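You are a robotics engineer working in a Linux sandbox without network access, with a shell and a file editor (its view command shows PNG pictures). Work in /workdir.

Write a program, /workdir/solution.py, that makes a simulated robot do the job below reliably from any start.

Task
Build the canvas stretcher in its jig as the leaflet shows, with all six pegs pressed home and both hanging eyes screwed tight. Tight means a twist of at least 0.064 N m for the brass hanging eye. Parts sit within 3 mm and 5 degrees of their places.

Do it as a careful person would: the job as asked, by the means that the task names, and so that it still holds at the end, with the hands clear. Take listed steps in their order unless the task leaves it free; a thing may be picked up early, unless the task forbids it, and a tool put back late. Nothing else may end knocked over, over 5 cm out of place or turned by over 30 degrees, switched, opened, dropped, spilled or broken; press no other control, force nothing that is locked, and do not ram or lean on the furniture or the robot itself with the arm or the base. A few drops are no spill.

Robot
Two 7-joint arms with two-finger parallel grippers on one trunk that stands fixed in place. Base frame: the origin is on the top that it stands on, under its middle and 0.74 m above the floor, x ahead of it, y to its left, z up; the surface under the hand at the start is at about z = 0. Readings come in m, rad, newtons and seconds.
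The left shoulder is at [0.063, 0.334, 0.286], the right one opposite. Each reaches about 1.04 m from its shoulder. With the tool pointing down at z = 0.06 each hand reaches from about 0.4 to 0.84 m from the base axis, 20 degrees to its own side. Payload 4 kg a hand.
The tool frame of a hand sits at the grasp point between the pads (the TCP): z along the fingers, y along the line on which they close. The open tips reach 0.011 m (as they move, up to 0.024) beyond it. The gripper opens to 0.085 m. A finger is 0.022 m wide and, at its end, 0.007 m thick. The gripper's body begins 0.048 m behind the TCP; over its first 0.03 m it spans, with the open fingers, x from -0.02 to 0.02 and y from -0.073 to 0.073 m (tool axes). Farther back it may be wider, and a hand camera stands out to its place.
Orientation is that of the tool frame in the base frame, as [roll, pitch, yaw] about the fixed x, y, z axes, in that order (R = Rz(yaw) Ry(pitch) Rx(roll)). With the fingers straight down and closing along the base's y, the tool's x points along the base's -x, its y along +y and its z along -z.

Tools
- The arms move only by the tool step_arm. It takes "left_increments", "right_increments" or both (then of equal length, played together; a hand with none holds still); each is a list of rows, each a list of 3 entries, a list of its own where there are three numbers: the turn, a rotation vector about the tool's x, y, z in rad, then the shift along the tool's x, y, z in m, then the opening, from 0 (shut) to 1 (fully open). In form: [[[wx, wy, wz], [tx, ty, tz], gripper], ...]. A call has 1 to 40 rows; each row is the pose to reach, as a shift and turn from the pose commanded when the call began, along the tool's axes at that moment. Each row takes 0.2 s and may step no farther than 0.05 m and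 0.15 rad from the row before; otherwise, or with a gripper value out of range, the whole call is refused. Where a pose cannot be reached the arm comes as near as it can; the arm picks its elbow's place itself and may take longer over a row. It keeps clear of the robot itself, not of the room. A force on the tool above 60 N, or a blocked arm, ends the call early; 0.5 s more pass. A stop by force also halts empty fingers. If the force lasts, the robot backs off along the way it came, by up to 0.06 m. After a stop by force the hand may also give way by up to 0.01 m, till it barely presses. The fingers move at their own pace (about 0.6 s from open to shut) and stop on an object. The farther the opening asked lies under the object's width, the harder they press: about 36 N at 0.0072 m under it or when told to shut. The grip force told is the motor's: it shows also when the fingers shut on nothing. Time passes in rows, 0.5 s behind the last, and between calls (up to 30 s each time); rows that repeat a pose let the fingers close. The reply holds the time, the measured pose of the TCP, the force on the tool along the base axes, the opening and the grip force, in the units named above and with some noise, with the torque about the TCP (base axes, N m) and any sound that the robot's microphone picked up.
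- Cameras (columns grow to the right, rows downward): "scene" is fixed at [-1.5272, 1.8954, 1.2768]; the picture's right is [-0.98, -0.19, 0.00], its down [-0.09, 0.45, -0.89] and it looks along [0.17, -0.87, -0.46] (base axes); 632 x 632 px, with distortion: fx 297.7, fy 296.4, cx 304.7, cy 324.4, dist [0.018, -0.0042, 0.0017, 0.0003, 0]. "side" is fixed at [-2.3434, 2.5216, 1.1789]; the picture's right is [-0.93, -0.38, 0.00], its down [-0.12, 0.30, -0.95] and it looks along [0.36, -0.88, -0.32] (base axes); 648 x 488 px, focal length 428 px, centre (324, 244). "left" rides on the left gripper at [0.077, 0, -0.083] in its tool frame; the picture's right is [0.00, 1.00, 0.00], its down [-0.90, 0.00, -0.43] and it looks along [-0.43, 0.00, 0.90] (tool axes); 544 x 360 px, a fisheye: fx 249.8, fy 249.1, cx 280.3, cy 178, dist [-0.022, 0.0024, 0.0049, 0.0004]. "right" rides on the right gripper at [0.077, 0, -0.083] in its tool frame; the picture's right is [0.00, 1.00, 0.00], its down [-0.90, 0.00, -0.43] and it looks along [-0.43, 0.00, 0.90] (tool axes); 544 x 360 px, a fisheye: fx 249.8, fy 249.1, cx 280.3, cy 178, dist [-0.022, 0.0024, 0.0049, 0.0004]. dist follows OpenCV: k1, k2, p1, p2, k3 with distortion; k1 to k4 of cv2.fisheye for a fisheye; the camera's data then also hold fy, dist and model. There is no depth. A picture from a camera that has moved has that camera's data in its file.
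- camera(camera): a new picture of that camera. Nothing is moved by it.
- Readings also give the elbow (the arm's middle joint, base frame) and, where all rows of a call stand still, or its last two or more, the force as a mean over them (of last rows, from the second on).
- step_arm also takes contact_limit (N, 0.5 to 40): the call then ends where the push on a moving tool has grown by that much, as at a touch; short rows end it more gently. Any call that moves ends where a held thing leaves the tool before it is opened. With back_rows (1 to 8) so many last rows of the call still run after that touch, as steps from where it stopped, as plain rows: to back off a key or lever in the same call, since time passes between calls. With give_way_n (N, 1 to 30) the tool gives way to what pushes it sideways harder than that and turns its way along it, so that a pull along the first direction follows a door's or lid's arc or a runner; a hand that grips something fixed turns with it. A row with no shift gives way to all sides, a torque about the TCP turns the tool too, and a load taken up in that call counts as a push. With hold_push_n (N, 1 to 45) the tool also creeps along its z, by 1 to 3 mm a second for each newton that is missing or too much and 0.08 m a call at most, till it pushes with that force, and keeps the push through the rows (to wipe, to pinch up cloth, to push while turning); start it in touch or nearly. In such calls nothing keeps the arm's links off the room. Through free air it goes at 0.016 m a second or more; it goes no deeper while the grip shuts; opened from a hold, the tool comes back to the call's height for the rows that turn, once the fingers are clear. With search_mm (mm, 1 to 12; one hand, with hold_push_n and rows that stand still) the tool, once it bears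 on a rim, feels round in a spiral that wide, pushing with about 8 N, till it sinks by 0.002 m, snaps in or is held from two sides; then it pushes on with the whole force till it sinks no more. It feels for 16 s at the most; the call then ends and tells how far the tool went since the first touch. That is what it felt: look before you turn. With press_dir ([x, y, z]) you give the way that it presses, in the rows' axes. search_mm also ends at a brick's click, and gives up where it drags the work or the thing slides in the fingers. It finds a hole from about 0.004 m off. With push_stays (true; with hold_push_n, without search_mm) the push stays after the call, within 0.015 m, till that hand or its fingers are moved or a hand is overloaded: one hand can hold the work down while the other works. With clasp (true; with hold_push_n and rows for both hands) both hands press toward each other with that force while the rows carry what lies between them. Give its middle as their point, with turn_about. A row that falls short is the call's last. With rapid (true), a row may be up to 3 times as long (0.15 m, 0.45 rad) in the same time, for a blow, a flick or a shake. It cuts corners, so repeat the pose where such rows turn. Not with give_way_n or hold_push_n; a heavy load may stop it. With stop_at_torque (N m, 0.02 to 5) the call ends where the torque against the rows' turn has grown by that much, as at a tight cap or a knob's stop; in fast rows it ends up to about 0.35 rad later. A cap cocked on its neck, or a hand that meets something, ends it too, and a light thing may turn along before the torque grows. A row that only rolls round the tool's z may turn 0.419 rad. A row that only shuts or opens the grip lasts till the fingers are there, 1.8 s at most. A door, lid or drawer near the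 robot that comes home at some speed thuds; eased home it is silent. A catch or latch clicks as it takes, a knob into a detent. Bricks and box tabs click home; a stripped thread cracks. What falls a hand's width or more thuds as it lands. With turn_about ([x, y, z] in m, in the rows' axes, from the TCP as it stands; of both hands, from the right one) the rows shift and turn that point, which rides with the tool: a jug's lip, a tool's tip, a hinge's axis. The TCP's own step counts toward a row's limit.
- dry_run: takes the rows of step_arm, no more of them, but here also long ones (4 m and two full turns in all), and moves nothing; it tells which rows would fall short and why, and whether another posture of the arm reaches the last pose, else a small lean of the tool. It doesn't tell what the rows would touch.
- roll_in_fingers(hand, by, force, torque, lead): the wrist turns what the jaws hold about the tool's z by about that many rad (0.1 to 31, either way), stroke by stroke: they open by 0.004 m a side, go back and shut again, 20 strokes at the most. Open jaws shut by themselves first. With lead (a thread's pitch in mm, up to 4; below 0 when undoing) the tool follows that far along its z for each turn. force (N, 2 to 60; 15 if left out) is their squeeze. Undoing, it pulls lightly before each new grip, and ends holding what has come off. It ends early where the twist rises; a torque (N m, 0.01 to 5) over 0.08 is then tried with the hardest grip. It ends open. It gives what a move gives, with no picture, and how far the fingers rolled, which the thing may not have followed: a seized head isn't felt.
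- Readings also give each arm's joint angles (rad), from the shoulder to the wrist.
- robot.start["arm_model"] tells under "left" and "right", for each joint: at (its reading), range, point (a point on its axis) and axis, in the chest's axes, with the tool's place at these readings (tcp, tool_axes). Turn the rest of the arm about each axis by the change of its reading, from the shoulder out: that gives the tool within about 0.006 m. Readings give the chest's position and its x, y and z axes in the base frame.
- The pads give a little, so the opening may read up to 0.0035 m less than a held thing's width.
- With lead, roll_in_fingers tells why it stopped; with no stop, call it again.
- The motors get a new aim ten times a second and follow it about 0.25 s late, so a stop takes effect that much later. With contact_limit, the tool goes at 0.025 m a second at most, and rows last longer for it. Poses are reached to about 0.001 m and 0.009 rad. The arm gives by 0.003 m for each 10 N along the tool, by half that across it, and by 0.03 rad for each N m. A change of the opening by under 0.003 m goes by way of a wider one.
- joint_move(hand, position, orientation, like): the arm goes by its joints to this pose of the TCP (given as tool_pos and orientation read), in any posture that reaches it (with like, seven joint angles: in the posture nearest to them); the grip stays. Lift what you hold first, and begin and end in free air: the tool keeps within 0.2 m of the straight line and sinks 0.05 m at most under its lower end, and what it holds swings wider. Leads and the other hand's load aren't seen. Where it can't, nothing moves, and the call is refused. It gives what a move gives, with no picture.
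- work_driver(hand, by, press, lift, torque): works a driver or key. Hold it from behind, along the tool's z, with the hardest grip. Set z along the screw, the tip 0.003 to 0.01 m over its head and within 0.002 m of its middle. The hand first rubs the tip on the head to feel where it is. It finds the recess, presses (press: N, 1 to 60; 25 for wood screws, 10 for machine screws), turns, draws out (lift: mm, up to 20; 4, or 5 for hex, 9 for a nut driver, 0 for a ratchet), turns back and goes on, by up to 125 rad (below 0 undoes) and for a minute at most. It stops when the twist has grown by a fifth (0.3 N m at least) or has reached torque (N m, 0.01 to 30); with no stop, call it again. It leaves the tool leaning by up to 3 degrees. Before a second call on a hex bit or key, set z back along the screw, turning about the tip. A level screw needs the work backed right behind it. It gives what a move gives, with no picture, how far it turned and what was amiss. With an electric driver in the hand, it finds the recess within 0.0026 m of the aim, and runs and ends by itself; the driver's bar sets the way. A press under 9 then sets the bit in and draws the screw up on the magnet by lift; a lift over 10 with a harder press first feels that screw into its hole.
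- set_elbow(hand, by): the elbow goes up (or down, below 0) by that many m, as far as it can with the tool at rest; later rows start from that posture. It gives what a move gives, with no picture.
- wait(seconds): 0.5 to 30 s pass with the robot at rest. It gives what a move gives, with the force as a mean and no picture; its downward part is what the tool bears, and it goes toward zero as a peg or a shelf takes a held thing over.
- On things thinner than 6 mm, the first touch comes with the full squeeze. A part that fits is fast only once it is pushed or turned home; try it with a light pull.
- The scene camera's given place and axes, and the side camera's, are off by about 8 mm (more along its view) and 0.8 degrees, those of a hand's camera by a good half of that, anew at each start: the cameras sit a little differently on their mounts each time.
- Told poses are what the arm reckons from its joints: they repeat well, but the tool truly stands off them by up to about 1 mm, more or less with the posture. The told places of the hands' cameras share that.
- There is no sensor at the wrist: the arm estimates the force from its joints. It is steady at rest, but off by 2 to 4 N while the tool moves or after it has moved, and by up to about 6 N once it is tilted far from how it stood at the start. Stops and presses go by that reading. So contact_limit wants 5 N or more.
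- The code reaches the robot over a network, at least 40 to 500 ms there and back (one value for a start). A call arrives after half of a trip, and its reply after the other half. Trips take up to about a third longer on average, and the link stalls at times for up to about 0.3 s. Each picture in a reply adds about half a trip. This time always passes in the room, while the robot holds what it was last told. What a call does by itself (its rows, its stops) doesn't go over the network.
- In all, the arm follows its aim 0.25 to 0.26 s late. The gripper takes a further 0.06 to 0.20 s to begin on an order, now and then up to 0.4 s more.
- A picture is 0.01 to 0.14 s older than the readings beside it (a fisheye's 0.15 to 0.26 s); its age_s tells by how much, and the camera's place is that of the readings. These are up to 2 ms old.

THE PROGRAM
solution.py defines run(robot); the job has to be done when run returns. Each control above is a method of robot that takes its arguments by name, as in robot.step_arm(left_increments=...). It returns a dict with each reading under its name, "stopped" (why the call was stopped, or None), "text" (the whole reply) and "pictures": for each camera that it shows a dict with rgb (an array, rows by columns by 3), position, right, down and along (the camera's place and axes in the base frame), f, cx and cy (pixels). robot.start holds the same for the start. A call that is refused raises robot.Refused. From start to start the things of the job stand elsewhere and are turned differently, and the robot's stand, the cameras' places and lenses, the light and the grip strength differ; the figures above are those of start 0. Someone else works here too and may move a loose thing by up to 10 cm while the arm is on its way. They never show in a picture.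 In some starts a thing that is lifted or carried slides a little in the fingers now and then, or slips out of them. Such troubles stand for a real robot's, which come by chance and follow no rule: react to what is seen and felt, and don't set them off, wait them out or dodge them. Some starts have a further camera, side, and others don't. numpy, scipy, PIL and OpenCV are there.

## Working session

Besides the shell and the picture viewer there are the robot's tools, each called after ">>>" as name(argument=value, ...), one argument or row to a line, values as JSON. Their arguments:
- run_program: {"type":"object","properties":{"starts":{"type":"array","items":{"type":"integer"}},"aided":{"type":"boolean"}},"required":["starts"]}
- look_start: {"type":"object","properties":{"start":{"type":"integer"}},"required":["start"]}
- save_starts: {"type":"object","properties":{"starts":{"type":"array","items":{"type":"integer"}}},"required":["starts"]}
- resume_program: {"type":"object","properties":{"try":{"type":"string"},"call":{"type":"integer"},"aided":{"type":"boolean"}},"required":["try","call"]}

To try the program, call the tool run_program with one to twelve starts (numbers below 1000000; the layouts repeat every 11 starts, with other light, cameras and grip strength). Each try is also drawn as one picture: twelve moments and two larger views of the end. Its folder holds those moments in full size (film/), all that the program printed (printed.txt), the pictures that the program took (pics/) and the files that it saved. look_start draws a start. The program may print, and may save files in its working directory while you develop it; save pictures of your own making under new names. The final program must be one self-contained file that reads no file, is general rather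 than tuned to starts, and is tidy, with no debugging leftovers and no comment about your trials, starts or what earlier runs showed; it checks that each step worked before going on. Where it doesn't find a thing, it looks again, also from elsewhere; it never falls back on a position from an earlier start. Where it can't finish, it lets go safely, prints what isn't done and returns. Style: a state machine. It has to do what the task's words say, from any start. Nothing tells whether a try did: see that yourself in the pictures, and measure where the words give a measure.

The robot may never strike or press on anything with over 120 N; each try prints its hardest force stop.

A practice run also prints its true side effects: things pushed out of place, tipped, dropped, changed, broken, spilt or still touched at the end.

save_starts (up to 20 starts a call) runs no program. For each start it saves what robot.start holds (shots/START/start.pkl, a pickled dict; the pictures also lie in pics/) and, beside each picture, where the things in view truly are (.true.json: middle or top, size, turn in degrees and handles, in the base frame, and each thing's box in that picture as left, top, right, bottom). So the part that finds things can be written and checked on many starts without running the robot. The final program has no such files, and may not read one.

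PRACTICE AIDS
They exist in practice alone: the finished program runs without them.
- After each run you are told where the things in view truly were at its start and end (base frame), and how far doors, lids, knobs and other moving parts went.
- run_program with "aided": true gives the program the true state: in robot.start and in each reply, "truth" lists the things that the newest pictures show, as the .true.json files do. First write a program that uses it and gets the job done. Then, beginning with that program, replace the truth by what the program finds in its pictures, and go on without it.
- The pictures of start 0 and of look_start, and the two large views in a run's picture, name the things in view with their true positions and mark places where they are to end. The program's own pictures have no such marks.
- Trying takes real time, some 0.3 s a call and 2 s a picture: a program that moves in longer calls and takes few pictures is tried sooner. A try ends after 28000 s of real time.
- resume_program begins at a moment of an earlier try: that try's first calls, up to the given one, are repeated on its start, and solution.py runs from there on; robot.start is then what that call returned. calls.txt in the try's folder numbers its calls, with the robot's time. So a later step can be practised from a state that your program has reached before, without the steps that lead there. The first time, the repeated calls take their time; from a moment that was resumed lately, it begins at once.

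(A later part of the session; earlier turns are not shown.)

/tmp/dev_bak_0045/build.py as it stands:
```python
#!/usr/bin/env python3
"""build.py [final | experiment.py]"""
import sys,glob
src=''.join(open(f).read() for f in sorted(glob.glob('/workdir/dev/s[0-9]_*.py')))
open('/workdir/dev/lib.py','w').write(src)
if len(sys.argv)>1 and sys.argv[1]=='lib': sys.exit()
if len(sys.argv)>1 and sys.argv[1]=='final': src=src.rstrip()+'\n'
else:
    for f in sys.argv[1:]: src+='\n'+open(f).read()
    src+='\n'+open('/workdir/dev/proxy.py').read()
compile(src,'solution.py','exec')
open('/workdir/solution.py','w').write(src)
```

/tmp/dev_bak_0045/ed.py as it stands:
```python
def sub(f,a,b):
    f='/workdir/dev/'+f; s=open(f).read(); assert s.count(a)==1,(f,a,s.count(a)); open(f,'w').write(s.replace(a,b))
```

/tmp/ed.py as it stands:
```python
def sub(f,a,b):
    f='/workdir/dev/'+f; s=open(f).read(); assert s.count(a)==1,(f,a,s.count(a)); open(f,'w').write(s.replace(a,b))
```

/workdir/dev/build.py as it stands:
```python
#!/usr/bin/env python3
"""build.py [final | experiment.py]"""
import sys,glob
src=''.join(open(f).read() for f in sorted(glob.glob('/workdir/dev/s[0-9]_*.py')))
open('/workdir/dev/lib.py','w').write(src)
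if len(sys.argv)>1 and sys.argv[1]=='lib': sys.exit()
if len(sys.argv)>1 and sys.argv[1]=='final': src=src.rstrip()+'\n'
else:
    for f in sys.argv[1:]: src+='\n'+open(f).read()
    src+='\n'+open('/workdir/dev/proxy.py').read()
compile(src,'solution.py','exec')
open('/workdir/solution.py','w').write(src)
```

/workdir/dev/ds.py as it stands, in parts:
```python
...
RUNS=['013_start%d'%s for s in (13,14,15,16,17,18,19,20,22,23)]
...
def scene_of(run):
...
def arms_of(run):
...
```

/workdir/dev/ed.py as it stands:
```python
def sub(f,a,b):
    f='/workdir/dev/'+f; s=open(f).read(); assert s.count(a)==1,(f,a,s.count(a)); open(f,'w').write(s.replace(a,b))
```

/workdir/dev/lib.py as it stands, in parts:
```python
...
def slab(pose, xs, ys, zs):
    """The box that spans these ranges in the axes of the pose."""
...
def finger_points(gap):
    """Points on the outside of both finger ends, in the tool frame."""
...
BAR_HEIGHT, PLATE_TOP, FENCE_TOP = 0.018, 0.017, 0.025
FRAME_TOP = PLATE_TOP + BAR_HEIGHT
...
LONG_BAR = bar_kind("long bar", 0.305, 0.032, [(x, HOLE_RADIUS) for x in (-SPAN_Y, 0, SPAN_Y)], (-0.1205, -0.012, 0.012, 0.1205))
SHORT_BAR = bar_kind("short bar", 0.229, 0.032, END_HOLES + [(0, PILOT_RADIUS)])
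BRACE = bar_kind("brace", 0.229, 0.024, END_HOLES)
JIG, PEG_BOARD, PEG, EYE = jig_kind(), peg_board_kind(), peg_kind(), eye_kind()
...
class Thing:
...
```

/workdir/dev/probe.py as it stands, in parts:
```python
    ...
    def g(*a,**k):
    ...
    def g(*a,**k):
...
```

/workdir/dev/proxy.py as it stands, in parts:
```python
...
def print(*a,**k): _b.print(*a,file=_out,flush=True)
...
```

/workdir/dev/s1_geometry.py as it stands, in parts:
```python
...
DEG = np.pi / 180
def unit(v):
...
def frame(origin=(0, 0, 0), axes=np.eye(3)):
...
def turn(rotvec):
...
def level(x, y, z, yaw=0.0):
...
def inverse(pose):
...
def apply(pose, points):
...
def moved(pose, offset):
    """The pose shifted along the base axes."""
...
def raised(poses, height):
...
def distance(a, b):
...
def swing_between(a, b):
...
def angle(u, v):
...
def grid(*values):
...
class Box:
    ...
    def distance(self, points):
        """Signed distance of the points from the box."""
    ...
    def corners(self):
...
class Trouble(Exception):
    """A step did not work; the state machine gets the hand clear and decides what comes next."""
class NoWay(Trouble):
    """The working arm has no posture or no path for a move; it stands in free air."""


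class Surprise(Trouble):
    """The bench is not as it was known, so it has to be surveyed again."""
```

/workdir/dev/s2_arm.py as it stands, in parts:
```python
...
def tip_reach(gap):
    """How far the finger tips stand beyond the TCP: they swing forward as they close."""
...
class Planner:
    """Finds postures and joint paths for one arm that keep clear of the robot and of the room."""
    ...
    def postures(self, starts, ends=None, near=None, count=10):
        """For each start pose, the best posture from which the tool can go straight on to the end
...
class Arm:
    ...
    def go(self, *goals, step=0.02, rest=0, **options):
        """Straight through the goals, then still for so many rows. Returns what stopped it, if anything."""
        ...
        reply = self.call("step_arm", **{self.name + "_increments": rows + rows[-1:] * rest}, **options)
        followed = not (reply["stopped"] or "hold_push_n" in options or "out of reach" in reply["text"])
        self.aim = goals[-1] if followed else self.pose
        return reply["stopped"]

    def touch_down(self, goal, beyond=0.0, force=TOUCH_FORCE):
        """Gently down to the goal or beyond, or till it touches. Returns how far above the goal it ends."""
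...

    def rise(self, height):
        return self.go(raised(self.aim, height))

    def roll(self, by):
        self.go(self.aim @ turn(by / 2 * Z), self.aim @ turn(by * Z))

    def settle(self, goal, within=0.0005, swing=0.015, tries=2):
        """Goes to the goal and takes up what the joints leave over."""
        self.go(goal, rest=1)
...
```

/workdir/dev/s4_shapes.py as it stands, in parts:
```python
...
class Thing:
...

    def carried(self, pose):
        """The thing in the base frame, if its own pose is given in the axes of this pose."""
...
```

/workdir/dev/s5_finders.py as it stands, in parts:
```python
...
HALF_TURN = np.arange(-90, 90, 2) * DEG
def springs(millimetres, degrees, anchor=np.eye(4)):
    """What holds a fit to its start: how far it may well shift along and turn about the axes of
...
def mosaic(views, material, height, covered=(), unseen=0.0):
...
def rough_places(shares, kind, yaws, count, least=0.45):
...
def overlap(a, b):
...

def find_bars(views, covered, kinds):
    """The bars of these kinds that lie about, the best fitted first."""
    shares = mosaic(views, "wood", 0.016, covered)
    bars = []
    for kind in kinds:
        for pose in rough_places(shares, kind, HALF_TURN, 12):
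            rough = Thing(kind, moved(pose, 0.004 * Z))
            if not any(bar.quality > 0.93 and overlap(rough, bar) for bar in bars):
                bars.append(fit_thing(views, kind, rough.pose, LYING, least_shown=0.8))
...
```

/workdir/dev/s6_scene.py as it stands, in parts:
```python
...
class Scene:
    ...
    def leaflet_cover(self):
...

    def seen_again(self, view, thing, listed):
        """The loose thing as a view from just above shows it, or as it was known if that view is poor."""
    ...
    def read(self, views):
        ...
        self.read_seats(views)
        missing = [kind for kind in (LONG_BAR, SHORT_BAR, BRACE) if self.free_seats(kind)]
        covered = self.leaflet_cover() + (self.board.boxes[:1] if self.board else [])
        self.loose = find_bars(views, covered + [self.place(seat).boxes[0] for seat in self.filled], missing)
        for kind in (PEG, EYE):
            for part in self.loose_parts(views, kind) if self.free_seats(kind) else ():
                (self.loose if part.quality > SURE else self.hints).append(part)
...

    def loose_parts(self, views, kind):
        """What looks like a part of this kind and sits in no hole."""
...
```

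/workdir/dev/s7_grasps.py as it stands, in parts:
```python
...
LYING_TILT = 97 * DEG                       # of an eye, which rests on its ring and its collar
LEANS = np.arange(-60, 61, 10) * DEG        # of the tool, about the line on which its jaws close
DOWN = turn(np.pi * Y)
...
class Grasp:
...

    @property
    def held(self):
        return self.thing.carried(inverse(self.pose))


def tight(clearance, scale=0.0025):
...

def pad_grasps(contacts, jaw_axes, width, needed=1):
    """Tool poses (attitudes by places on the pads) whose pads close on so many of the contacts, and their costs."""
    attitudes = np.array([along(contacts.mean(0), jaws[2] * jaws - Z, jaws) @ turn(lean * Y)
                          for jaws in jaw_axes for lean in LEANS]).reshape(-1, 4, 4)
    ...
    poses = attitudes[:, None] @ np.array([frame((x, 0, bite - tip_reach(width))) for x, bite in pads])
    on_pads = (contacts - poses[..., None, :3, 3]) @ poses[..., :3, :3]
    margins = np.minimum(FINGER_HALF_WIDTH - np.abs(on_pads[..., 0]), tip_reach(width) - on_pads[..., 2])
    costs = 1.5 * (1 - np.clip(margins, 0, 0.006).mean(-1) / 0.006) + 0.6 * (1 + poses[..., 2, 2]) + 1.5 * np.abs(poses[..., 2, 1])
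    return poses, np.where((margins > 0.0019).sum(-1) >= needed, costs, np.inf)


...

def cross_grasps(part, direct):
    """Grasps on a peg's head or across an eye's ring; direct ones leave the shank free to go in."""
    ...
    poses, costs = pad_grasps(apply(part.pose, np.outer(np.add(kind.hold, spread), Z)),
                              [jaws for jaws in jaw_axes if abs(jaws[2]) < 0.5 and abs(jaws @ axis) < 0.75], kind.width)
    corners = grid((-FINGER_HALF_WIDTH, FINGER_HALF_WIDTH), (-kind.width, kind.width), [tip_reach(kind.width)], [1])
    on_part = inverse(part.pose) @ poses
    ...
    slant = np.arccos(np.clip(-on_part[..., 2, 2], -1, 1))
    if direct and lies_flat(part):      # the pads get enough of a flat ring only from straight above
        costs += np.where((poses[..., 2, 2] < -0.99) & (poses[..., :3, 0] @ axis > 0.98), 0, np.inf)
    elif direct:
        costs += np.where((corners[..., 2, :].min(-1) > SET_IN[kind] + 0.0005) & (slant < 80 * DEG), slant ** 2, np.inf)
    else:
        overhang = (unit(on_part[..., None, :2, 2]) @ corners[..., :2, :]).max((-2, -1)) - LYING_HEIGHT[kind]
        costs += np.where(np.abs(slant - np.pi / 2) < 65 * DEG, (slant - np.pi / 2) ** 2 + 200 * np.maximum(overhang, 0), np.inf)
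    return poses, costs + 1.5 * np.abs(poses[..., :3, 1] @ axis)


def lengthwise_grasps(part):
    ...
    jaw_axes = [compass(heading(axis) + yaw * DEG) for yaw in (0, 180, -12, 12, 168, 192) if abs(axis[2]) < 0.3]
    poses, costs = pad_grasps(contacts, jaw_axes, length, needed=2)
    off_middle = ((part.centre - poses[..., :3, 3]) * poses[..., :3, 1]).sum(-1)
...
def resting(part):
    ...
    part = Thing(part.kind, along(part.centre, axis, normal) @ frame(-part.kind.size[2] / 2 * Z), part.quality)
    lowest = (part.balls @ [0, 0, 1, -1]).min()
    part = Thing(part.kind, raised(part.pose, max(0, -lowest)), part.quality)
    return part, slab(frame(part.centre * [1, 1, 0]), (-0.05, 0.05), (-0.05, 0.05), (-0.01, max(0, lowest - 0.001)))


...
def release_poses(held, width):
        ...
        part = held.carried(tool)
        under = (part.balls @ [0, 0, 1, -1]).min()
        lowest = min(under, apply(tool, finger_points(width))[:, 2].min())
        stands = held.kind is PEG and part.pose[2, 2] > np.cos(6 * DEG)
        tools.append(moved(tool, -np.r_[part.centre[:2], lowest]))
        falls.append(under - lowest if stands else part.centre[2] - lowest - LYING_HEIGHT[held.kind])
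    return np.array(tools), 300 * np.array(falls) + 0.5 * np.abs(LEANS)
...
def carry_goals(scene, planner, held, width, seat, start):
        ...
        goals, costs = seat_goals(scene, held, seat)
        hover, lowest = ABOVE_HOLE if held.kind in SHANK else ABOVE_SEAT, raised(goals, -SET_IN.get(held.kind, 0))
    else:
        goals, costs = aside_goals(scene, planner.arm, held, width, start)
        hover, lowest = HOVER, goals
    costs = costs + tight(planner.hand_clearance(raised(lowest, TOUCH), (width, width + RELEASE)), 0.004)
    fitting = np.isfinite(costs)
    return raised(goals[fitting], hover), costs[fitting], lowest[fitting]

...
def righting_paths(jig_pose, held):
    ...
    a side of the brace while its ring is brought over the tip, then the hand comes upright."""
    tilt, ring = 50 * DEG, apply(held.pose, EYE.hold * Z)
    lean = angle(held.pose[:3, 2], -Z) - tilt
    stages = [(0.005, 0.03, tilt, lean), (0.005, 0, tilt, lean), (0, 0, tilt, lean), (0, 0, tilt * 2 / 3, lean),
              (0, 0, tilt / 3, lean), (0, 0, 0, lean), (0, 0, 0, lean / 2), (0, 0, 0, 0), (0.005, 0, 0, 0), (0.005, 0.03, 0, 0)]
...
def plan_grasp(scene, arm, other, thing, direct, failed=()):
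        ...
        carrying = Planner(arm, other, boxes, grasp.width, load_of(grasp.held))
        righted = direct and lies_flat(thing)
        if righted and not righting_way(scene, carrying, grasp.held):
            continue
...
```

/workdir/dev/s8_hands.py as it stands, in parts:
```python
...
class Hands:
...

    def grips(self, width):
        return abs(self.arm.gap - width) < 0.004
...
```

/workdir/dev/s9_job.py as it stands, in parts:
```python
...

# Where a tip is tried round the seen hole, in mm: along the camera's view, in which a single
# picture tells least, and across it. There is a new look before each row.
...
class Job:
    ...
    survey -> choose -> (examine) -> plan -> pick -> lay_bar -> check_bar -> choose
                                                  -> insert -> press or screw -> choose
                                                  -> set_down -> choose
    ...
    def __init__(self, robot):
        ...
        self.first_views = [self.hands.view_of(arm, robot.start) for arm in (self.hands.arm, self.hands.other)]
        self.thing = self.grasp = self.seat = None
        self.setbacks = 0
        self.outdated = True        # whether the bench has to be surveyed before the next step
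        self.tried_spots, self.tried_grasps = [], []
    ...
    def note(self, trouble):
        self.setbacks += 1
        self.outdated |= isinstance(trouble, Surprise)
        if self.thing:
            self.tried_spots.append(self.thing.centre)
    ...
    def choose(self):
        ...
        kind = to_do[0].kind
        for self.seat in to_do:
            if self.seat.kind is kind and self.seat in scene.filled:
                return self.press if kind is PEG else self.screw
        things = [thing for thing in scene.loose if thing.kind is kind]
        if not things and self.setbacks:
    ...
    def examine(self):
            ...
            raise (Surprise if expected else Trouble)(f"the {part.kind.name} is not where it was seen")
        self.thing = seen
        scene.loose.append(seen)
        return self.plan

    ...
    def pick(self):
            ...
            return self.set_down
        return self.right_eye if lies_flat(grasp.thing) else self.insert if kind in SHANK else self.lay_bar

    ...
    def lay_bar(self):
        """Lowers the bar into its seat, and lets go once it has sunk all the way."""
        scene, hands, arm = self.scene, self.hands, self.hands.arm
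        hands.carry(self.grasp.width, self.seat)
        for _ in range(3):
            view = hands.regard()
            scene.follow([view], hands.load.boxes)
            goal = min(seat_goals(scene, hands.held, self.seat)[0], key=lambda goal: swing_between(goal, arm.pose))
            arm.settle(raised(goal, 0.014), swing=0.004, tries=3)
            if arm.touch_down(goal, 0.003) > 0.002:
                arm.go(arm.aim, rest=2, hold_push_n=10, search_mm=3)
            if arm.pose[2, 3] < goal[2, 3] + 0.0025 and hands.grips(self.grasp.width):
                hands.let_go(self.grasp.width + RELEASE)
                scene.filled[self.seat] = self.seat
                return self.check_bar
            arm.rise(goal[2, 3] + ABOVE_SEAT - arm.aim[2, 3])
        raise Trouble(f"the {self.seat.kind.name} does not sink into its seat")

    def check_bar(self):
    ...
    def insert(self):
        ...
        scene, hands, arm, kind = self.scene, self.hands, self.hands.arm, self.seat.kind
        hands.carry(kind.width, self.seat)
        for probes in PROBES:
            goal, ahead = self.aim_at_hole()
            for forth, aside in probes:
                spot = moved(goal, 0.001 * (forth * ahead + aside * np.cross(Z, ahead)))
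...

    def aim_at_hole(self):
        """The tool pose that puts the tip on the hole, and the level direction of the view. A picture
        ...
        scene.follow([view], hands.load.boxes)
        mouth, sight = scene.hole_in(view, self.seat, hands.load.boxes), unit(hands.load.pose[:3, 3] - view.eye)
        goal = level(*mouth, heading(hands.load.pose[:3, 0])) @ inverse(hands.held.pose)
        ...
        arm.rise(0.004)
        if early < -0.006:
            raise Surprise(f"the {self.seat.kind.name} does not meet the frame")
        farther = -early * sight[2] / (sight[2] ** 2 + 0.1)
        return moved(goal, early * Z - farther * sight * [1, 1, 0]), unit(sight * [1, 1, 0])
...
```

```bash
cd /workdir; cp -r dev /tmp/dev_bak_0130; dev/py - <<'E'
from ed import sub
# arm: falling short is trouble
sub('s2_arm.py','''        followed = not (reply["stopped"] or "hold_push_n" in options or "out of reach" in reply["text"])
        self.aim = goals[-1] if followed else self.pose
        return reply["stopped"]
''','''        limited = "out of reach" in reply["text"]
        self.aim = self.pose if reply["stopped"] or limited or "hold_push_n" in options else last
        if limited and not reply["stopped"] and (distance(self.pose, last) > 0.003 or swing_between(self.pose, last) > 0.05):
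            raise NoWay(f"the {self.name} arm is at the end of its reach")
        return reply["stopped"]
''')
sub('s2_arm.py','''    def rise(self, height):
        return self.go(raised(self.aim, height))

    def roll(self, by):
        self.go(self.aim @ turn(by / 2 * Z), self.aim @ turn(by * Z))
''','''    def rise(self, height):
        with contextlib.suppress(NoWay):
            return self.go(raised(self.aim, height))

    def roll(self, by):
        with contextlib.suppress(NoWay):
            self.go(self.aim @ turn(by / 2 * Z), self.aim @ turn(by * Z))
''')
sub('s1_geometry.py','''    """The working arm has no posture or no path for a move; it stands in free air."""''','''    """The working arm has no posture or no path for a move."""''')
# bars at further heights
sub('s5_finders.py','''def find_bars(views, covered, kinds):
    """The bars of these kinds that lie about, the best fitted first."""
    shares = mosaic(views, "wood", 0.016, covered)
    bars = []
    for kind in kinds:
        for pose in rough_places(shares, kind, HALF_TURN, 12):
            rough = Thing(kind, moved(pose, 0.004 * Z))
''','''def find_bars(views, covered, kinds, height):
    """The bars of these kinds that lie about on something of this height, the best fitted first."""
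    shares = mosaic(views, "wood", height + 0.012, covered)
    bars = []
    for kind in kinds:
        for pose in rough_places(shares, kind, HALF_TURN, 12):
            rough = Thing(kind, raised(pose, height))
''')
sub('s6_scene.py','''        missing = [kind for kind in (LONG_BAR, SHORT_BAR, BRACE) if self.free_seats(kind)]
        covered = self.leaflet_cover() + (self.board.boxes[:1] if self.board else [])
        self.loose = find_bars(views, covered + [self.place(seat).boxes[0] for seat in self.filled], missing)
        for kind in (PEG, EYE):
''','''        self.read_bars(views)
        for kind in (PEG, EYE):
''')
sub('s6_scene.py','''    def loose_parts(self, views, kind):''','''    def read_bars(self, views):
        """Finds the loose bars on the bench, and any that are still missing on the jig or the frame."""
        seated = [self.place(seat) for seat in BAR_SEATS if seat in self.filled]
        covered = self.leaflet_cover() + [thing.boxes[0] for thing in (self.board, *seated) if thing]
        for height in (0.004, PLATE_TOP + 0.004, FRAME_TOP - 0.003):
            missing = [kind for kind in (LONG_BAR, SHORT_BAR, BRACE)
                       if len(self.free_seats(kind)) > sum(bar.kind is kind for bar in self.loose)]
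            bars = find_bars(views, covered, missing, height)
            self.loose += [bar for bar in bars if not any(overlap(bar, other) for other in self.loose + seated)]

    def loose_parts(self, views, kind):''')
sub('s6_scene.py','''    def seen_again(self, view, thing, listed):''','''    def floor_under(self, points):
        """The height of the bench, the peg board or the jig under each of the points."""
        boxes = [box for thing in (self.jig, self.board) if thing for box in thing.boxes]
        return np.max([(box.distance(points * [1, 1, 0] + 0.003 * Z) < 0) * box.corners()[:, 2].max() for box in boxes], 0)

    def settled(self, views, part):
        """The small part fitted again at the height at which it rests on what is under it."""
        balls, upright = part.balls, inverse(part.pose) @ frame(part.centre)
        gap = (balls[:, 2] - balls[:, 3] - self.floor_under(balls[:, :3])).min()
        if not -0.002 < gap < 0.0045:
            return part
        fit = fit_part(views, part.kind, raised(part.pose, -gap), springs((5, 5, 0.05), (0.1, 0.1, 5), upright), self.boxes())
        return Thing(part.kind, fit.pose, part.quality)

    def seen_again(self, view, thing, listed):''')
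sub('s9_job.py','''        self.thing = seen
        scene.loose.append(seen)
''','''        self.thing = scene.settled(views, seen)
        scene.loose.append(self.thing)
''')
# eyes
sub('s7_grasps.py','''def cross_grasps(part, direct):''','''def askew(held):
    """Whether it is an eye that has to be righted in the fingers before it can go in."""
    return held.kind is EYE and angle(held.pose[:3, 2], -Z) > EYE_SLANT


def cross_grasps(part, direct):''')
sub('s7_grasps.py','''    if direct and lies_flat(part):      # the pads get enough of a flat ring only from straight above
        costs += np.where((poses[..., 2, 2] < -0.99) & (poses[..., :3, 0] @ axis > 0.98), 0, np.inf)
    elif direct:
        costs += np.where((corners[..., 2, :].min(-1) > SET_IN[kind] + 0.0005) & (slant < 80 * DEG), slant ** 2, np.inf)
    else:
        overhang = (unit(on_part[..., None, :2, 2]) @ corners[..., :2, :]).max((-2, -1)) - LYING_HEIGHT[kind]
        costs += np.where(np.abs(slant - np.pi / 2) < 65 * DEG, (slant - np.pi / 2) ** 2 + 200 * np.maximum(overhang, 0), np.inf)
    return poses, costs + 1.5 * np.abs(poses[..., :3, 1] @ axis)
''','''    shank_free, skew = corners[..., 2, :].min(-1) > SET_IN[kind] + 0.0005, np.abs(on_part[..., 2, 1])
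    off_middle = np.abs(((kind.hold * Z - on_part[..., :3, 3]) * on_part[..., :3, 0]).sum(-1))
    if not direct:
        overhang = (unit(on_part[..., None, :2, 2]) @ corners[..., :2, :]).max((-2, -1)) - LYING_HEIGHT[kind]
        costs += np.where(np.abs(slant - np.pi / 2) < 65 * DEG, (slant - np.pi / 2) ** 2 + 200 * np.maximum(overhang, 0), np.inf)
    elif kind is PEG:
        costs += np.where(shank_free & (slant < 80 * DEG), slant ** 2, np.inf)
    else:
        can_be_righted = (on_part[..., 2, 0] > 0) & (skew < 0.2) & (slant < 110 * DEG)
        costs += np.where((off_middle < 0.007) & np.where(slant > EYE_SLANT, can_be_righted, shank_free),
                          2 * np.minimum(slant, EYE_SLANT) ** 2, np.inf)
    return poses, costs + 1.5 * skew + 400 * (kind is EYE) * np.maximum(off_middle - 0.004, 0)
''')
sub('s7_grasps.py','''LEANS = np''','''EYE_SLANT = 35 * DEG                        # an eye that slants more from the fingers gives way as it goes in
LEANS = np''')
sub('s7_grasps.py','''    tilt, ring = 50 * DEG, apply(held.pose, EYE.hold * Z)
    lean = angle(held.pose[:3, 2], -Z) - tilt
''','''    slant, ring = angle(held.pose[:3, 2], -Z), apply(held.pose, EYE.hold * Z)
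    tilt, lean = min(slant, 50 * DEG), max(slant - 50 * DEG, 0)
''')
sub('s7_grasps.py','''        righted = direct and lies_flat(thing)
''','''        righted = direct and askew(grasp.held)
''')
sub('s7_grasps.py','''        hover, lowest = ABOVE_HOLE if held.kind in SHANK else ABOVE_SEAT, raised(goals, -SET_IN.get(held.kind, 0))
    else:
        goals, costs = aside_goals(scene, planner.arm, held, width, start)
        hover, lowest = HOVER, goals
''','''        lowest = raised(goals, -SET_IN.get(held.kind, 0))
        # A bar waits beside its seat, where it does not hide the seat's fences.
        hover = ABOVE_HOLE * Z if held.kind in SHANK else ABOVE_SEAT * Z + (scene.jig.centre - scene.place(seat).centre) * [0.7, 0.7, 0]
    else:
        goals, costs = aside_goals(scene, planner.arm, held, width, start)
        hover, lowest = HOVER * Z, goals
''')
sub('s7_grasps.py','''    return raised(goals[fitting], hover), costs''','''    return moved(goals[fitting], hover), costs''')
sub('s8_hands.py','''    def grips(self, width):''','''    def bring(self, width, seat):
        """Carries the held thing above its seat, anew if it has turned in the fingers. Returns the view from there."""
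        for _ in range(3):
            axis = self.held.pose[:3, 2]
            self.carry(width, seat)
            view = self.regard()
            if angle(axis, self.held.pose[:3, 2]) < 8 * DEG:
                break
        self.scene.follow([view], self.load.boxes)
        return view

    def grips(self, width):''')
sub('s9_job.py','''self.right_eye if lies_flat(grasp.thing) else''','''self.right_eye if askew(hands.held) else''')
sub('s9_job.py','''        hands.carry(self.grasp.width, self.seat)
        for _ in range(3):
            view = hands.regard()
            scene.follow([view], hands.load.boxes)
            goal = min(seat_goals(scene, hands.held, self.seat)[0], key=lambda goal: swing_between(goal, arm.pose))
            arm.settle(raised(goal, 0.014), swing=0.004, tries=3)
            if arm.touch_down(goal, 0.003) > 0.002:
                arm.go(arm.aim, rest=2, hold_push_n=10, search_mm=3)
            if arm.pose[2, 3] < goal[2, 3] + 0.0025 and hands.grips(self.grasp.width):
                hands.let_go(self.grasp.width + RELEASE)
                scene.filled[self.seat] = self.seat
                return self.check_bar
            arm.rise(goal[2, 3] + ABOVE_SEAT - arm.aim[2, 3])
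        raise Trouble(f"the {self.seat.kind.name} does not sink into its seat")
''','''        width = self.seat.kind.width
        for probes in (BAR_PROBES[:7], BAR_PROBES[:7], BAR_PROBES):
            hands.bring(width, self.seat)
            goal = min(seat_goals(scene, hands.held, self.seat)[0], key=lambda goal: swing_between(goal, arm.pose))
            place, height = scene.place(self.seat).pose, 0.014
            arm.go(raised(goal, ABOVE_SEAT))
            for forth, aside, yaw in probes:
                spot = place @ level(0.001 * forth, 0.001 * aside, 0, yaw * DEG) @ inverse(place) @ goal
                arm.settle(raised(spot, height), swing=0.004, tries=3)
                height = arm.touch_down(spot, 0.003)
                if not hands.grips(width):
                    raise Trouble(f"the {self.seat.kind.name} has slipped in the fingers")
                if height < 0.0022:
                    hands.let_go(width + RELEASE)
                    scene.filled[self.seat] = self.seat
                    return self.check_bar
                arm.rise(0.003)
                height += 0.003
            arm.rise(ABOVE_SEAT - height)
        raise Surprise(f"the {self.seat.kind.name} does not sink into its seat")
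''')
sub('s9_job.py','''        """Lowers the bar into its seat, and lets go once it has sunk all the way."""''','''        """Lowers the bar, trying round the seen place until it sinks all the way into its seat."""''')
sub('s9_job.py','''# Where a tip is tried round''','''# Where a bar is tried round its seen seat: mm along it, mm across it and degrees.
BAR_PROBES = sorted(grid((0, 1.2, -1.2), (0, 1, -1), (0, 0.35, -0.35)), key=np.count_nonzero)

# Where a tip is tried round''')
sub('s9_job.py','''        hands.carry(kind.width, self.seat)
        for probes in PROBES:
            goal, ahead = self.aim_at_hole()
''','''        for probes in PROBES:
            goal, ahead = self.aim_at_hole(hands.bring(kind.width, self.seat))
''')
sub('s9_job.py','''    def aim_at_hole(self):''','''    def aim_at_hole(self, view):''')
sub('s9_job.py','''        view = hands.regard()
        scene.follow([view], hands.load.boxes)
        mouth, sight''','''        mouth, sight''')
sub('s9_job.py','''        if early < -0.006:
            raise Surprise(f"the {self.seat.kind.name} does not meet the frame")
''','''        if abs(early) > 0.006:
            raise Surprise(f"the {self.seat.kind.name} does not meet the frame where it should")
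''')
sub('s9_job.py','''        self.outdated |= isinstance(trouble, Surprise)
''','''        self.outdated |= isinstance(trouble, Surprise) or str(trouble) == str(self.last_trouble)
        self.last_trouble = trouble
''')
sub('s9_job.py','''        self.thing = self.grasp = self.seat = None
        self.setbacks = 0
''','''        self.thing = self.grasp = self.seat = self.last_trouble = None
        self.setbacks = 0
''')
sub('s9_job.py','''        for self.seat in to_do:
            if self.seat.kind is kind and self.seat in scene.filled:
                return self.press if kind is PEG else self.screw
''','''        self.seat = next((seat for seat in to_do if seat.kind is kind and seat in scene.filled), None)
        if self.seat:
            return self.check_bar if kind not in SHANK else self.press if kind is PEG else self.screw
''')
sub('s9_job.py','''                                                  -> insert -> press or screw -> choose''','''                                                  -> (right_eye) -> insert -> choose -> press or screw''')
E
cat > /tmp/e2.py <<'E'
from ds import *
for run in RUNS:
    sc=scene_of(run); arms=arms_of(run)
    for s in SEATS[:11]: sc.filled[s]=s; sc.done.add(s)
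    sc.loose=[t for t in sc.loose if t.kind is EYE]
    for a in arms.values():
        pl=Planner(a,arms['left' if a.name=='right' else 'right'],[],0.05)
        q,c=pl.postures(np.array([level(*PARKING[a.name],y)@DOWN for y in FULL_TURN])); a.readings[a.name+'_joint angles']=q[c.argmin()]
    for t in list(sc.loose):
        gap=(t.balls[:,2]-t.balls[:,3]-sc.floor_under(t.balls[:,:3])).min()
        if -0.004<gap<0.0045: t.pose=raised(t.pose,-gap)
        out=[]
        for direct in (True,False):
            t0=time.time(); g=plan_grasp(sc,arms['right'],arms['left'],t,direct)
            if g:
                hp=apply(g.held.pose,EYE.hold*Z); out.append('cost %.1f lean %d slant %d skew %.2f w%d pad %.1f,%.1f'%(g.cost,np.degrees(angle(g.pose[:3,2],-Z)),np.degrees(angle(g.held.pose[:3,2],-Z)),g.held.pose[1,2],g.width*1e3,hp[0]*1e3,(tip_reach(g.width)-hp[2])*1e3))
            else: out.append('None')
        print(int(run[9:])%11,'tilt %.0f'%np.degrees(angle(t.pose[:3,2],Z)),'roll %.0f'%np.degrees(np.arcsin(t.pose[2,0])),'gap %.1f'%(gap*1e3),' | '.join(out))
E
dev/py /tmp/e2.py
```

```text
2 tilt 5 roll 1 gap -16.5 cost 1.3 lean 0 slant 0 skew 0.00 w22 pad 3.0,7.0 | cost 5.9 lean 60 slant 60 skew 0.00 w22 pad -3.0,4.0
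2 tilt 88 roll 23 gap 1.7 None | cost 4.2 lean 20 slant 87 skew 1.00 w38 pad -8.9,2.1
3 tilt 71 roll 0 gap -0.6 cost 2.8 lean 10 slant 80 skew -0.00 w22 pad 1.5,4.0 | cost 3.1 lean 10 slant 80 skew -0.00 w22 pad 3.0,2.0
3 tilt 89 roll 27 gap -2.0 None | cost 4.8 lean 20 slant 84 skew -0.98 w38 pad -8.6,4.4
4 tilt 100 roll 2 gap -1.0 cost 3.6 lean 0 slant 96 skew -0.00 w22 pad 3.0,4.0 | cost 3.1 lean 0 slant 96 skew 0.00 w22 pad 3.0,2.0
4 tilt 93 roll -22 gap 0.0 None | cost 4.3 lean 0 slant 93 skew 0.98 w38 pad -3.4,3.6
5 tilt 89 roll -5 gap 0.3 None | cost 9.8 lean 30 slant 96 skew 0.99 w38 pad 4.3,2.3
5 tilt 101 roll 2 gap -0.1 cost 3.2 lean 0 slant 96 skew -0.00 w22 pad 3.0,4.0 | cost 3.4 lean 0 slant 96 skew -0.00 w22 pad 3.0,2.0
6 tilt 99 roll -1 gap -0.1 cost 3.7 lean 0 slant 96 skew -0.00 w22 pad 3.0,4.0 | cost 3.6 lean 0 slant 96 skew 0.00 w22 pad 3.0,2.0
6 tilt 115 roll 9 gap -3.6 cost 5.5 lean 13 slant 105 skew -0.00 w22 pad 3.0,2.0 | cost 4.4 lean 30 slant 86 skew 0.26 w22 pad -4.5,2.0
7 tilt 95 roll -2 gap -0.5 cost 4.8 lean 0 slant 96 skew -0.00 w22 pad -6.0,4.0 | cost 3.5 lean 0 slant 96 skew -0.99 w38 pad 7.5,2.3
7 tilt 95 roll -8 gap 0.1 cost 3.6 lean 0 slant 96 skew -0.00 w22 pad 3.0,4.0 | cost 4.2 lean 0 slant 96 skew -0.00 w22 pad 3.0,2.0
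8 tilt 101 roll -4 gap -0.1 None | cost 5.1 lean 50 slant 94 skew 0.99 w38 pad -8.7,2.2
8 tilt 101 roll 5 gap -0.1 cost 5.6 lean 30 slant 66 skew -0.00 w22 pad 6.0,2.0 | cost 4.4 lean 40 slant 95 skew -0.99 w38 pad -8.8,2.3
9 tilt 97 roll 3 gap -0.6 cost 5.1 lean 20 slant 76 skew -0.00 w22 pad 4.5,2.0 | cost 5.8 lean 20 slant 76 skew -0.00 w22 pad 4.5,2.0
9 tilt 84 roll -23 gap -0.2 None | cost 4.2 lean 0 slant 84 skew 0.97 w38 pad -7.1,5.8
0 tilt 99 roll -0 gap 0.5 cost 4.2 lean 0 slant 96 skew -0.00 w22 pad 3.0,4.0 | cost 3.3 lean 0 slant 96 skew -0.00 w22 pad 3.0,2.0
0 tilt 94 roll -6 gap -2.1 cost 5.4 lean 30 slant 66 skew -0.00 w22 pad 6.0,2.0 | cost 6.8 lean 30 slant 66 skew 0.00 w22 pad -6.0,2.0
1 tilt 109 roll 18 gap -0.6 None | cost 4.7 lean 20 slant 94 skew 0.71 w22 pad -3.0,2.0
1 tilt 75 roll -13 gap -0.6 cost 3.9 lean 23 slant 94 skew -0.00 w22 pad -3.0,2.0 | cost 4.2 lean 23 slant 94 skew -0.00 w22 pad -3.0,2.0
```

```bash
cd /workdir; dev/py - <<'E'
from ed import sub
sub('s4_shapes.py','''    def carried(self, pose):''','''    @property
    def bottom(self):
        return (self.balls @ [0, 0, 1, -1]).min()

    def carried(self, pose):''')
sub('s7_grasps.py','''def pad_grasps(contacts, jaw_axes, width, needed=1):
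    """Tool poses (attitudes by places on the pads) whose pads close on so many of the contacts, and their costs."""
''','''def pad_grasps(contacts, jaw_axes, width, floor):
    """Tool poses (attitudes by places on the pads) whose pads close on the contacts, with the
    finger tips no lower than the floor, and their costs."""
''')
sub('s7_grasps.py','''    on_pads = (contacts''','''    poses[..., 2, 3] = np.maximum(poses[..., 2, 3], floor - (poses[..., 2, :3] @ finger_points(width).T).min(-1))
    on_pads = (contacts''')
sub('s7_grasps.py','''    costs = 1.5 * (1 - np.clip(margins, 0, 0.006).mean(-1) / 0.006) + 0.6 * (1 + poses[..., 2, 2]) + 1.5 * np.abs(poses[..., 2, 1])
    return poses, np.where((margins > 0.0019).sum(-1) >= needed, costs, np.inf)
''','''    costs = (4 * np.exp(-np.maximum(margins, 0) / 0.0022).mean(-1) + 0.6 * (1 + poses[..., 2, 2])
             + 1.5 * np.abs(poses[..., 2, 1]))
    return poses, np.where((margins > 0.0015).mean(-1) > 0.6, costs, np.inf)
''')
sub('s7_grasps.py','''                              [jaws for jaws in jaw_axes if abs(jaws[2]) < 0.5 and abs(jaws @ axis) < 0.75], kind.width)''',
'''                              [jaws for jaws in jaw_axes if abs(jaws[2]) < 0.5 and abs(jaws @ axis) < 0.75],
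                              kind.width, part.bottom)''')
sub('s7_grasps.py','''pad_grasps(contacts, jaw_axes, length, needed=2)''','''pad_grasps(contacts, jaw_axes, length, part.bottom)''')
sub('s7_grasps.py','''    lowest = (part.balls @ [0, 0, 1, -1]).min()
    part = Thing(part.kind, raised(part.pose, max(0, -lowest)), part.quality)
    return part, slab(frame(part.centre * [1, 1, 0]), (-0.05, 0.05), (-0.05, 0.05), (-0.01, max(0, lowest - 0.001)))
''','''    part.pose = raised(part.pose, max(0, -part.bottom))
    return part, slab(frame(part.centre * [1, 1, 0]), (-0.05, 0.05), (-0.05, 0.05), (-0.01, max(0, part.bottom - 0.001)))
''')
sub('s7_grasps.py','''        under = (part.balls @ [0, 0, 1, -1]).min()
        lowest = min(under, apply(tool, finger_points(width))[:, 2].min())
''','''        lowest = min(part.bottom, apply(tool, finger_points(width))[:, 2].min())
''')
sub('s7_grasps.py','''falls.append(under - lowest if''','''falls.append(part.bottom - lowest if''')
E
dev/py /tmp/e2.py
```

```text
2 tilt 5 roll 1 gap -16.5 cost 1.5 lean 0 slant 0 skew 0.00 w22 pad 3.0,7.0 | cost 6.1 lean 60 slant 60 skew 0.00 w22 pad -3.0,4.0
2 tilt 88 roll 23 gap 1.7 None | cost 4.7 lean 10 slant 89 skew 0.98 w38 pad 8.3,2.2
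3 tilt 71 roll 0 gap -0.6 cost 3.0 lean 10 slant 80 skew -0.00 w22 pad 1.5,4.0 | cost 3.7 lean 20 slant 90 skew -0.00 w22 pad 3.0,4.0
3 tilt 89 roll 27 gap -2.0 None | cost 5.1 lean 20 slant 84 skew -0.98 w38 pad -7.9,5.1
4 tilt 100 roll 2 gap -1.0 cost 3.8 lean 0 slant 96 skew -0.00 w22 pad 3.0,3.3 | cost 3.8 lean 0 slant 96 skew 0.00 w22 pad 3.0,3.3
4 tilt 93 roll -22 gap 0.0 None | cost 4.8 lean 0 slant 93 skew 0.98 w38 pad -3.4,5.2
5 tilt 89 roll -5 gap 0.3 None | cost 15.0 lean 60 slant 56 skew 0.70 w22 pad -9.0,3.1
5 tilt 101 roll 2 gap -0.1 cost 3.4 lean 0 slant 96 skew -0.00 w22 pad 3.0,3.3 | cost 3.8 lean 0 slant 96 skew 0.99 w38 pad 7.5,3.3
6 tilt 99 roll -1 gap -0.1 cost 3.9 lean 0 slant 96 skew -0.00 w22 pad 3.0,3.3 | cost 4.2 lean 0 slant 96 skew 0.00 w22 pad 3.0,3.3
6 tilt 115 roll 9 gap -3.6 cost 6.0 lean 13 slant 105 skew -0.00 w22 pad 3.9,2.1 | cost 4.9 lean 30 slant 86 skew 0.26 w22 pad -4.3,2.2
7 tilt 95 roll -2 gap -0.5 cost 5.1 lean 0 slant 96 skew -0.00 w22 pad -6.0,3.3 | cost 4.0 lean 0 slant 96 skew -0.99 w38 pad 7.5,3.3
7 tilt 95 roll -8 gap 0.1 cost 3.9 lean 0 slant 96 skew -0.00 w22 pad 3.0,3.3 | cost 4.7 lean 0 slant 96 skew 0.99 w38 pad -1.5,3.3
8 tilt 101 roll -4 gap -0.1 None | cost 5.7 lean 50 slant 94 skew 0.99 w38 pad -8.6,2.3
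8 tilt 101 roll 5 gap -0.1 None | cost 5.0 lean 40 slant 95 skew -0.99 w38 pad -8.8,2.3
9 tilt 97 roll 3 gap -0.6 cost 6.2 lean 20 slant 76 skew -0.00 w22 pad 6.1,1.7 | cost 6.7 lean 20 slant 76 skew -0.00 w22 pad 6.1,1.7
9 tilt 84 roll -23 gap -0.2 None | cost 4.4 lean 0 slant 84 skew 0.97 w38 pad -7.1,6.2
0 tilt 99 roll -0 gap 0.5 cost 4.4 lean 0 slant 96 skew -0.00 w22 pad 3.0,3.3 | cost 3.8 lean 0 slant 96 skew 0.99 w38 pad 7.5,3.3
0 tilt 94 roll -6 gap -2.1 None | cost 7.8 lean 30 slant 66 skew 0.00 w22 pad -7.6,1.8
1 tilt 109 roll 18 gap -0.6 None | cost 5.4 lean 30 slant 87 skew 0.71 w22 pad -4.0,2.6
1 tilt 75 roll -13 gap -0.6 cost 4.3 lean 23 slant 94 skew -0.00 w22 pad -3.3,2.1 | cost 4.7 lean 23 slant 94 skew -0.00 w22 pad -3.3,2.1
```

```bash
cd /workdir; python3 dev/build.py dev/probe.py; python3 -m pyflakes dev/lib.py 2>&1 | head
```

```text
python3.13: No module named pyflakes
```

>>> run_program(
  starts=[36,38,34,35],
  aided=true,
)

```text
start 36: the program ran to its end; ended at 1231 s after 637 calls; force stops 0; side effects: none; picture: runs/021_start36/film.png
truly, at the start (base frame, m): long stretcher bar middle [0.4, 0.423, 0.012], turned -17.0 degrees; long stretcher bar middle [0.428, 0.274, 0.015], turned 2.0 degrees; narrow cross brace middle [0.43, 0.21, 0.015], turned 2.0 degrees; short stretcher bar middle [0.353, -0.288, 0.015], turned 0.0 degrees; short stretcher bar middle [0.33, -0.353, 0.015], turned -173.0 degrees; wooden peg middle [0.624, -0.383, 0.014], turned -143.0 degrees; wooden peg middle [0.568, -0.436, 0.014], turned 114.0 degrees; wooden peg middle [0.335, -0.597, 0.014], turned -145.0 degrees; wooden peg middle [0.466, -0.456, 0.02], turned -63.0 degrees; wooden peg middle [0.518, -0.153, 0.014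], turned 75.0 degrees; wooden peg middle [0.467, -0.36, 0.02], turned 7.0 degrees; brass hanging eye middle [0.216, -0.478, 0.005], turned -167.0 degrees; brass hanging eye middle [0.489, -0.496, 0.006], turned -95.0 degrees; peg board middle [0.353, -0.385, 0.013], turned -90.0 degrees; stretcher jig middle [0.353, -0.06, 0.013], turned -90.0 degrees; stretcher leaflet middle [0.643, -0.06, 0.133], turned -90.0 degrees
truly, at the end (base frame, m): long stretcher bar middle [0.452, -0.061, 0.026], turned -90.0 degrees; long stretcher bar middle [0.255, -0.06, 0.026], turned -90.0 degrees; narrow cross brace middle [0.353, -0.06, 0.026], turned 0.0 degrees; short stretcher bar middle [0.353, -0.197, 0.026], turned 0.0 degrees; short stretcher bar middle [0.353, 0.076, 0.026], turned 0.0 degrees; wooden peg middle [0.255, 0.077, 0.033], turned 136.0 degrees; wooden peg middle [0.255, -0.196, 0.033], turned -45.0 degrees; wooden peg middle [0.452, 0.076, 0.033], turned 116.0 degrees; wooden peg middle [0.255, -0.06, 0.033], turned 152.0 degrees; brass hanging eye middle [0.353, -0.197, 0.041], turned -3.0 degrees; peg board middle [0.353, -0.385, 0.013], turned -90.0 degrees; basket middle [0.283, -0.86, 0.03], turned -90.0 degrees; inkpot middle [0.133, -0.86, 0.028], turned -70.0 degrees; bar board middle [0.428, 0.274, 0.003], turned -88.0 degrees
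truly, parts that move: white picture box inner wall turns from 90 (shut) to 0 (open) degrees: 0 at the start, 0 to 0 on the way, 0 at the end; white picture box front wall turns from 90 (shut) to 0 (open) degrees: -0 at the start, -0 to -0 on the way, -0 at the end; white picture box right side turns from 90 (shut) to 0 (open) degrees: 0 at the start, 0 to 0 on the way, 0 at the end; white picture box left side turns from 90 (shut) to 0 (open) degrees: 0 at the start, 0 to 0 on the way, 0 at the end
done 13/13 t=1231 254:the peg is no longer where it was; 539:the fingers missed the eye

start 38: the program ran to its end; ended at 1328 s after 704 calls; force stops 0; side effects: none; picture: runs/021_start38/film.png
truly, at the start (base frame, m): long stretcher bar middle [0.36, 0.42, 0.014], turned -32.0 degrees; long stretcher bar middle [0.362, 0.301, 0.015], turned -6.0 degrees; narrow cross brace middle [0.225, 0.216, 0.015], turned -8.0 degrees; short stretcher bar middle [0.303, -0.288, 0.015], turned 0.0 degrees; short stretcher bar middle [0.303, -0.35, 0.015], turned 0.0 degrees; wooden peg middle [0.204, -0.519, 0.014], turned -60.0 degrees; wooden peg middle [0.254, -0.507, 0.023], turned -75.0 degrees; wooden peg middle [0.456, -0.488, 0.008], turned -82.0 degrees; wooden peg middle [0.44, -0.423, 0.014], turned 80.0 degrees; wooden peg middle [0.4, -0.594, 0.014], turned 100.0 degrees; wooden peg middle [0.195, -0.392, 0.02], turned -60.0 degrees; brass hanging eye middle [0.174, -0.262, 0.008], turned -93.0 degrees; brass hanging eye middle [0.421, -0.311, 0.01], turned -77.0 degrees; peg board middle [0.303, -0.385, 0.013], turned -90.0 degrees; stretcher jig middle [0.303, -0.06, 0.013], turned -90.0 degrees; stretcher leaflet middle [0.595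, -0.104, 0.133], turned -90.0 degrees
truly, at the end (base frame, m): long stretcher bar middle [0.401, -0.061, 0.026], turned -90.0 degrees; long stretcher bar middle [0.204, -0.06, 0.026], turned 90.0 degrees; narrow cross brace middle [0.303, -0.06, 0.026], turned 0.0 degrees; short stretcher bar middle [0.303, -0.197, 0.026], turned 0.0 degrees; short stretcher bar middle [0.303, 0.076, 0.026], turned 180.0 degrees; wooden peg middle [0.401, 0.076, 0.033], turned -58.0 degrees; wooden peg middle [0.204, 0.077, 0.033], turned -2.0 degrees; wooden peg middle [0.401, -0.061, 0.033], turned 38.0 degrees; wooden peg middle [0.402, -0.197, 0.033], turned -163.0 degrees; wooden peg middle [0.204, -0.06, 0.033], turned -138.0 degrees; wooden peg middle [0.205, -0.196, 0.033], turned -1.0 degrees; brass hanging eye middle [0.303, 0.076, 0.041], turned -135.0 degrees; brass hanging eye middle [0.303, -0.197, 0.041], turned -120.0 degrees; peg board middle [0.304, -0.384, 0.013], turned -90.0 degrees; basket middle [0.233, -0.86, 0.03], turned -90.0 degrees; bar board middle [0.362, 0.301, 0.003], turned -96.0 degrees
done 13/13 t=1327 116:no hand gets at the short bar; 119:no hand gets at the short bar

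start 34: the program ran to its end; ended at 1326 s after 666 calls; force stops 0; side effects: none; picture: runs/021_start34/film.png
truly, at the start (base frame, m): long stretcher bar middle [0.319, 0.349, 0.015], turned 25.0 degrees; long stretcher bar middle [0.339, 0.252, 0.015], turned 6.0 degrees; narrow cross brace middle [0.221, 0.17, 0.015], turned -172.0 degrees; short stretcher bar middle [0.353, -0.288, 0.015], turned 0.0 degrees; short stretcher bar middle [0.353, -0.35, 0.015], turned 0.0 degrees; wooden peg middle [0.459, -0.608, 0.014], turned -57.0 degrees; wooden peg middle [0.374, -0.395, 0.024], turned 110.0 degrees; wooden peg middle [0.362, -0.571, 0.014], turned -78.0 degrees; wooden peg middle [0.17, -0.558, 0.014], turned -53.0 degrees; wooden peg middle [0.183, -0.392, 0.014], turned 118.0 degrees; wooden peg middle [0.49, -0.453, 0.014], turned -103.0 degrees; brass hanging eye middle [0.483, -0.513, 0.008], turned 117.0 degrees; brass hanging eye middle [0.489, -0.282, 0.006], turned 119.0 degrees; stretcher leaflet middle [0.648, -0.032, 0.133], turned -91.0 degrees; stretcher jig middle [0.353, -0.06, 0.013], turned -90.0 degrees; peg board middle [0.353, -0.385, 0.013], turned -90.0 degrees
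truly, at the end (base frame, m): long stretcher bar middle [0.452, -0.06, 0.026], turned -90.0 degrees; long stretcher bar middle [0.254, -0.059, 0.026], turned -90.0 degrees; narrow cross brace middle [0.353, -0.06, 0.026], turned 180.0 degrees; short stretcher bar middle [0.353, 0.077, 0.026], turned 180.0 degrees; short stretcher bar middle [0.353, -0.196, 0.026], turned 0.0 degrees; wooden peg middle [0.452, 0.076, 0.033], turned -36.0 degrees; wooden peg middle [0.451, -0.197, 0.033], turned 25.0 degrees; wooden peg middle [0.255, -0.196, 0.033], turned 82.0 degrees; wooden peg middle [0.254, -0.059, 0.033], turned 126.0 degrees; wooden peg middle [0.452, -0.06, 0.033], turned -102.0 degrees; wooden peg middle [0.254, 0.077, 0.033], turned 37.0 degrees; brass hanging eye middle [0.353, -0.196, 0.041], turned -179.0 degrees; peg board middle [0.353, -0.385, 0.013], turned -90.0 degrees; basket middle [0.283, -0.86, 0.03], turned -90.0 degrees; inkpot middle [0.133, -0.86, 0.028], turned -70.0 degrees; bar board middle [0.339, 0.252, 0.003], turned -84.0 degrees
done 13/13 t=1326 184:the fingers missed the peg; 374:the peg is not where it was seen

start 35: the program ran to its end; ended at 1160 s after 624 calls; force stops 0; side effects: none; picture: runs/021_start35/film.png
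truly, at the start (base frame, m): long stretcher bar middle [0.4, 0.398, 0.009], turned 1.0 degrees; long stretcher bar middle [0.348, 0.234, 0.015], turned 2.0 degrees; narrow cross brace middle [0.386, 0.192, 0.015], turned -179.0 degrees; short stretcher bar middle [0.353, -0.288, 0.015], turned 0.0 degrees; short stretcher bar middle [0.353, -0.35, 0.015], turned 0.0 degrees; wooden peg middle [0.377, -0.528, 0.007], turned 160.0 degrees; wooden peg middle [0.477, -0.394, 0.02], turned -73.0 degrees; wooden peg middle [0.179, -0.215, 0.014], turned -106.0 degrees; wooden peg middle [0.15, -0.317, 0.014], turned -95.0 degrees; wooden peg middle [0.414, -0.577, 0.014], turned 127.0 degrees; wooden peg middle [0.521, -0.47, 0.014], turned -74.0 degrees; brass hanging eye middle [0.308, -0.475, 0.028], turned 102.0 degrees; brass hanging eye middle [0.482, -0.251, 0.005], turned 110.0 degrees; stretcher jig middle [0.353, -0.06, 0.013], turned -90.0 degrees; stretcher leaflet middle [0.648, -0.069, 0.133], turned -91.0 degrees; peg board middle [0.353, -0.385, 0.013], turned -90.0 degrees
truly, at the end (base frame, m): long stretcher bar middle [0.451, -0.06, 0.026], turned -90.0 degrees; long stretcher bar middle [0.254, -0.06, 0.026], turned -90.0 degrees; narrow cross brace middle [0.353, -0.06, 0.026], turned 180.0 degrees; short stretcher bar middle [0.352, 0.076, 0.026], turned 180.0 degrees; short stretcher bar middle [0.352, -0.196, 0.026], turned 0.0 degrees; wooden peg middle [0.451, -0.197, 0.033], turned -165.0 degrees; brass hanging eye middle [0.352, -0.196, 0.041], turned -160.0 degrees; peg board middle [0.352, -0.386, 0.013], turned -90.0 degrees; basket middle [0.283, -0.86, 0.03], turned -90.0 degrees; inkpot middle [0.133, -0.86, 0.028], turned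 -70.0 degrees; bar board middle [0.348, 0.234, 0.003], turned -88.0 degrees
truly, parts that move: white picture box inner wall turns from 90 (shut) to 0 (open) degrees: 0 at the start, 0 to 0 on the way, 0 at the end
done 13/13 t=1159
```

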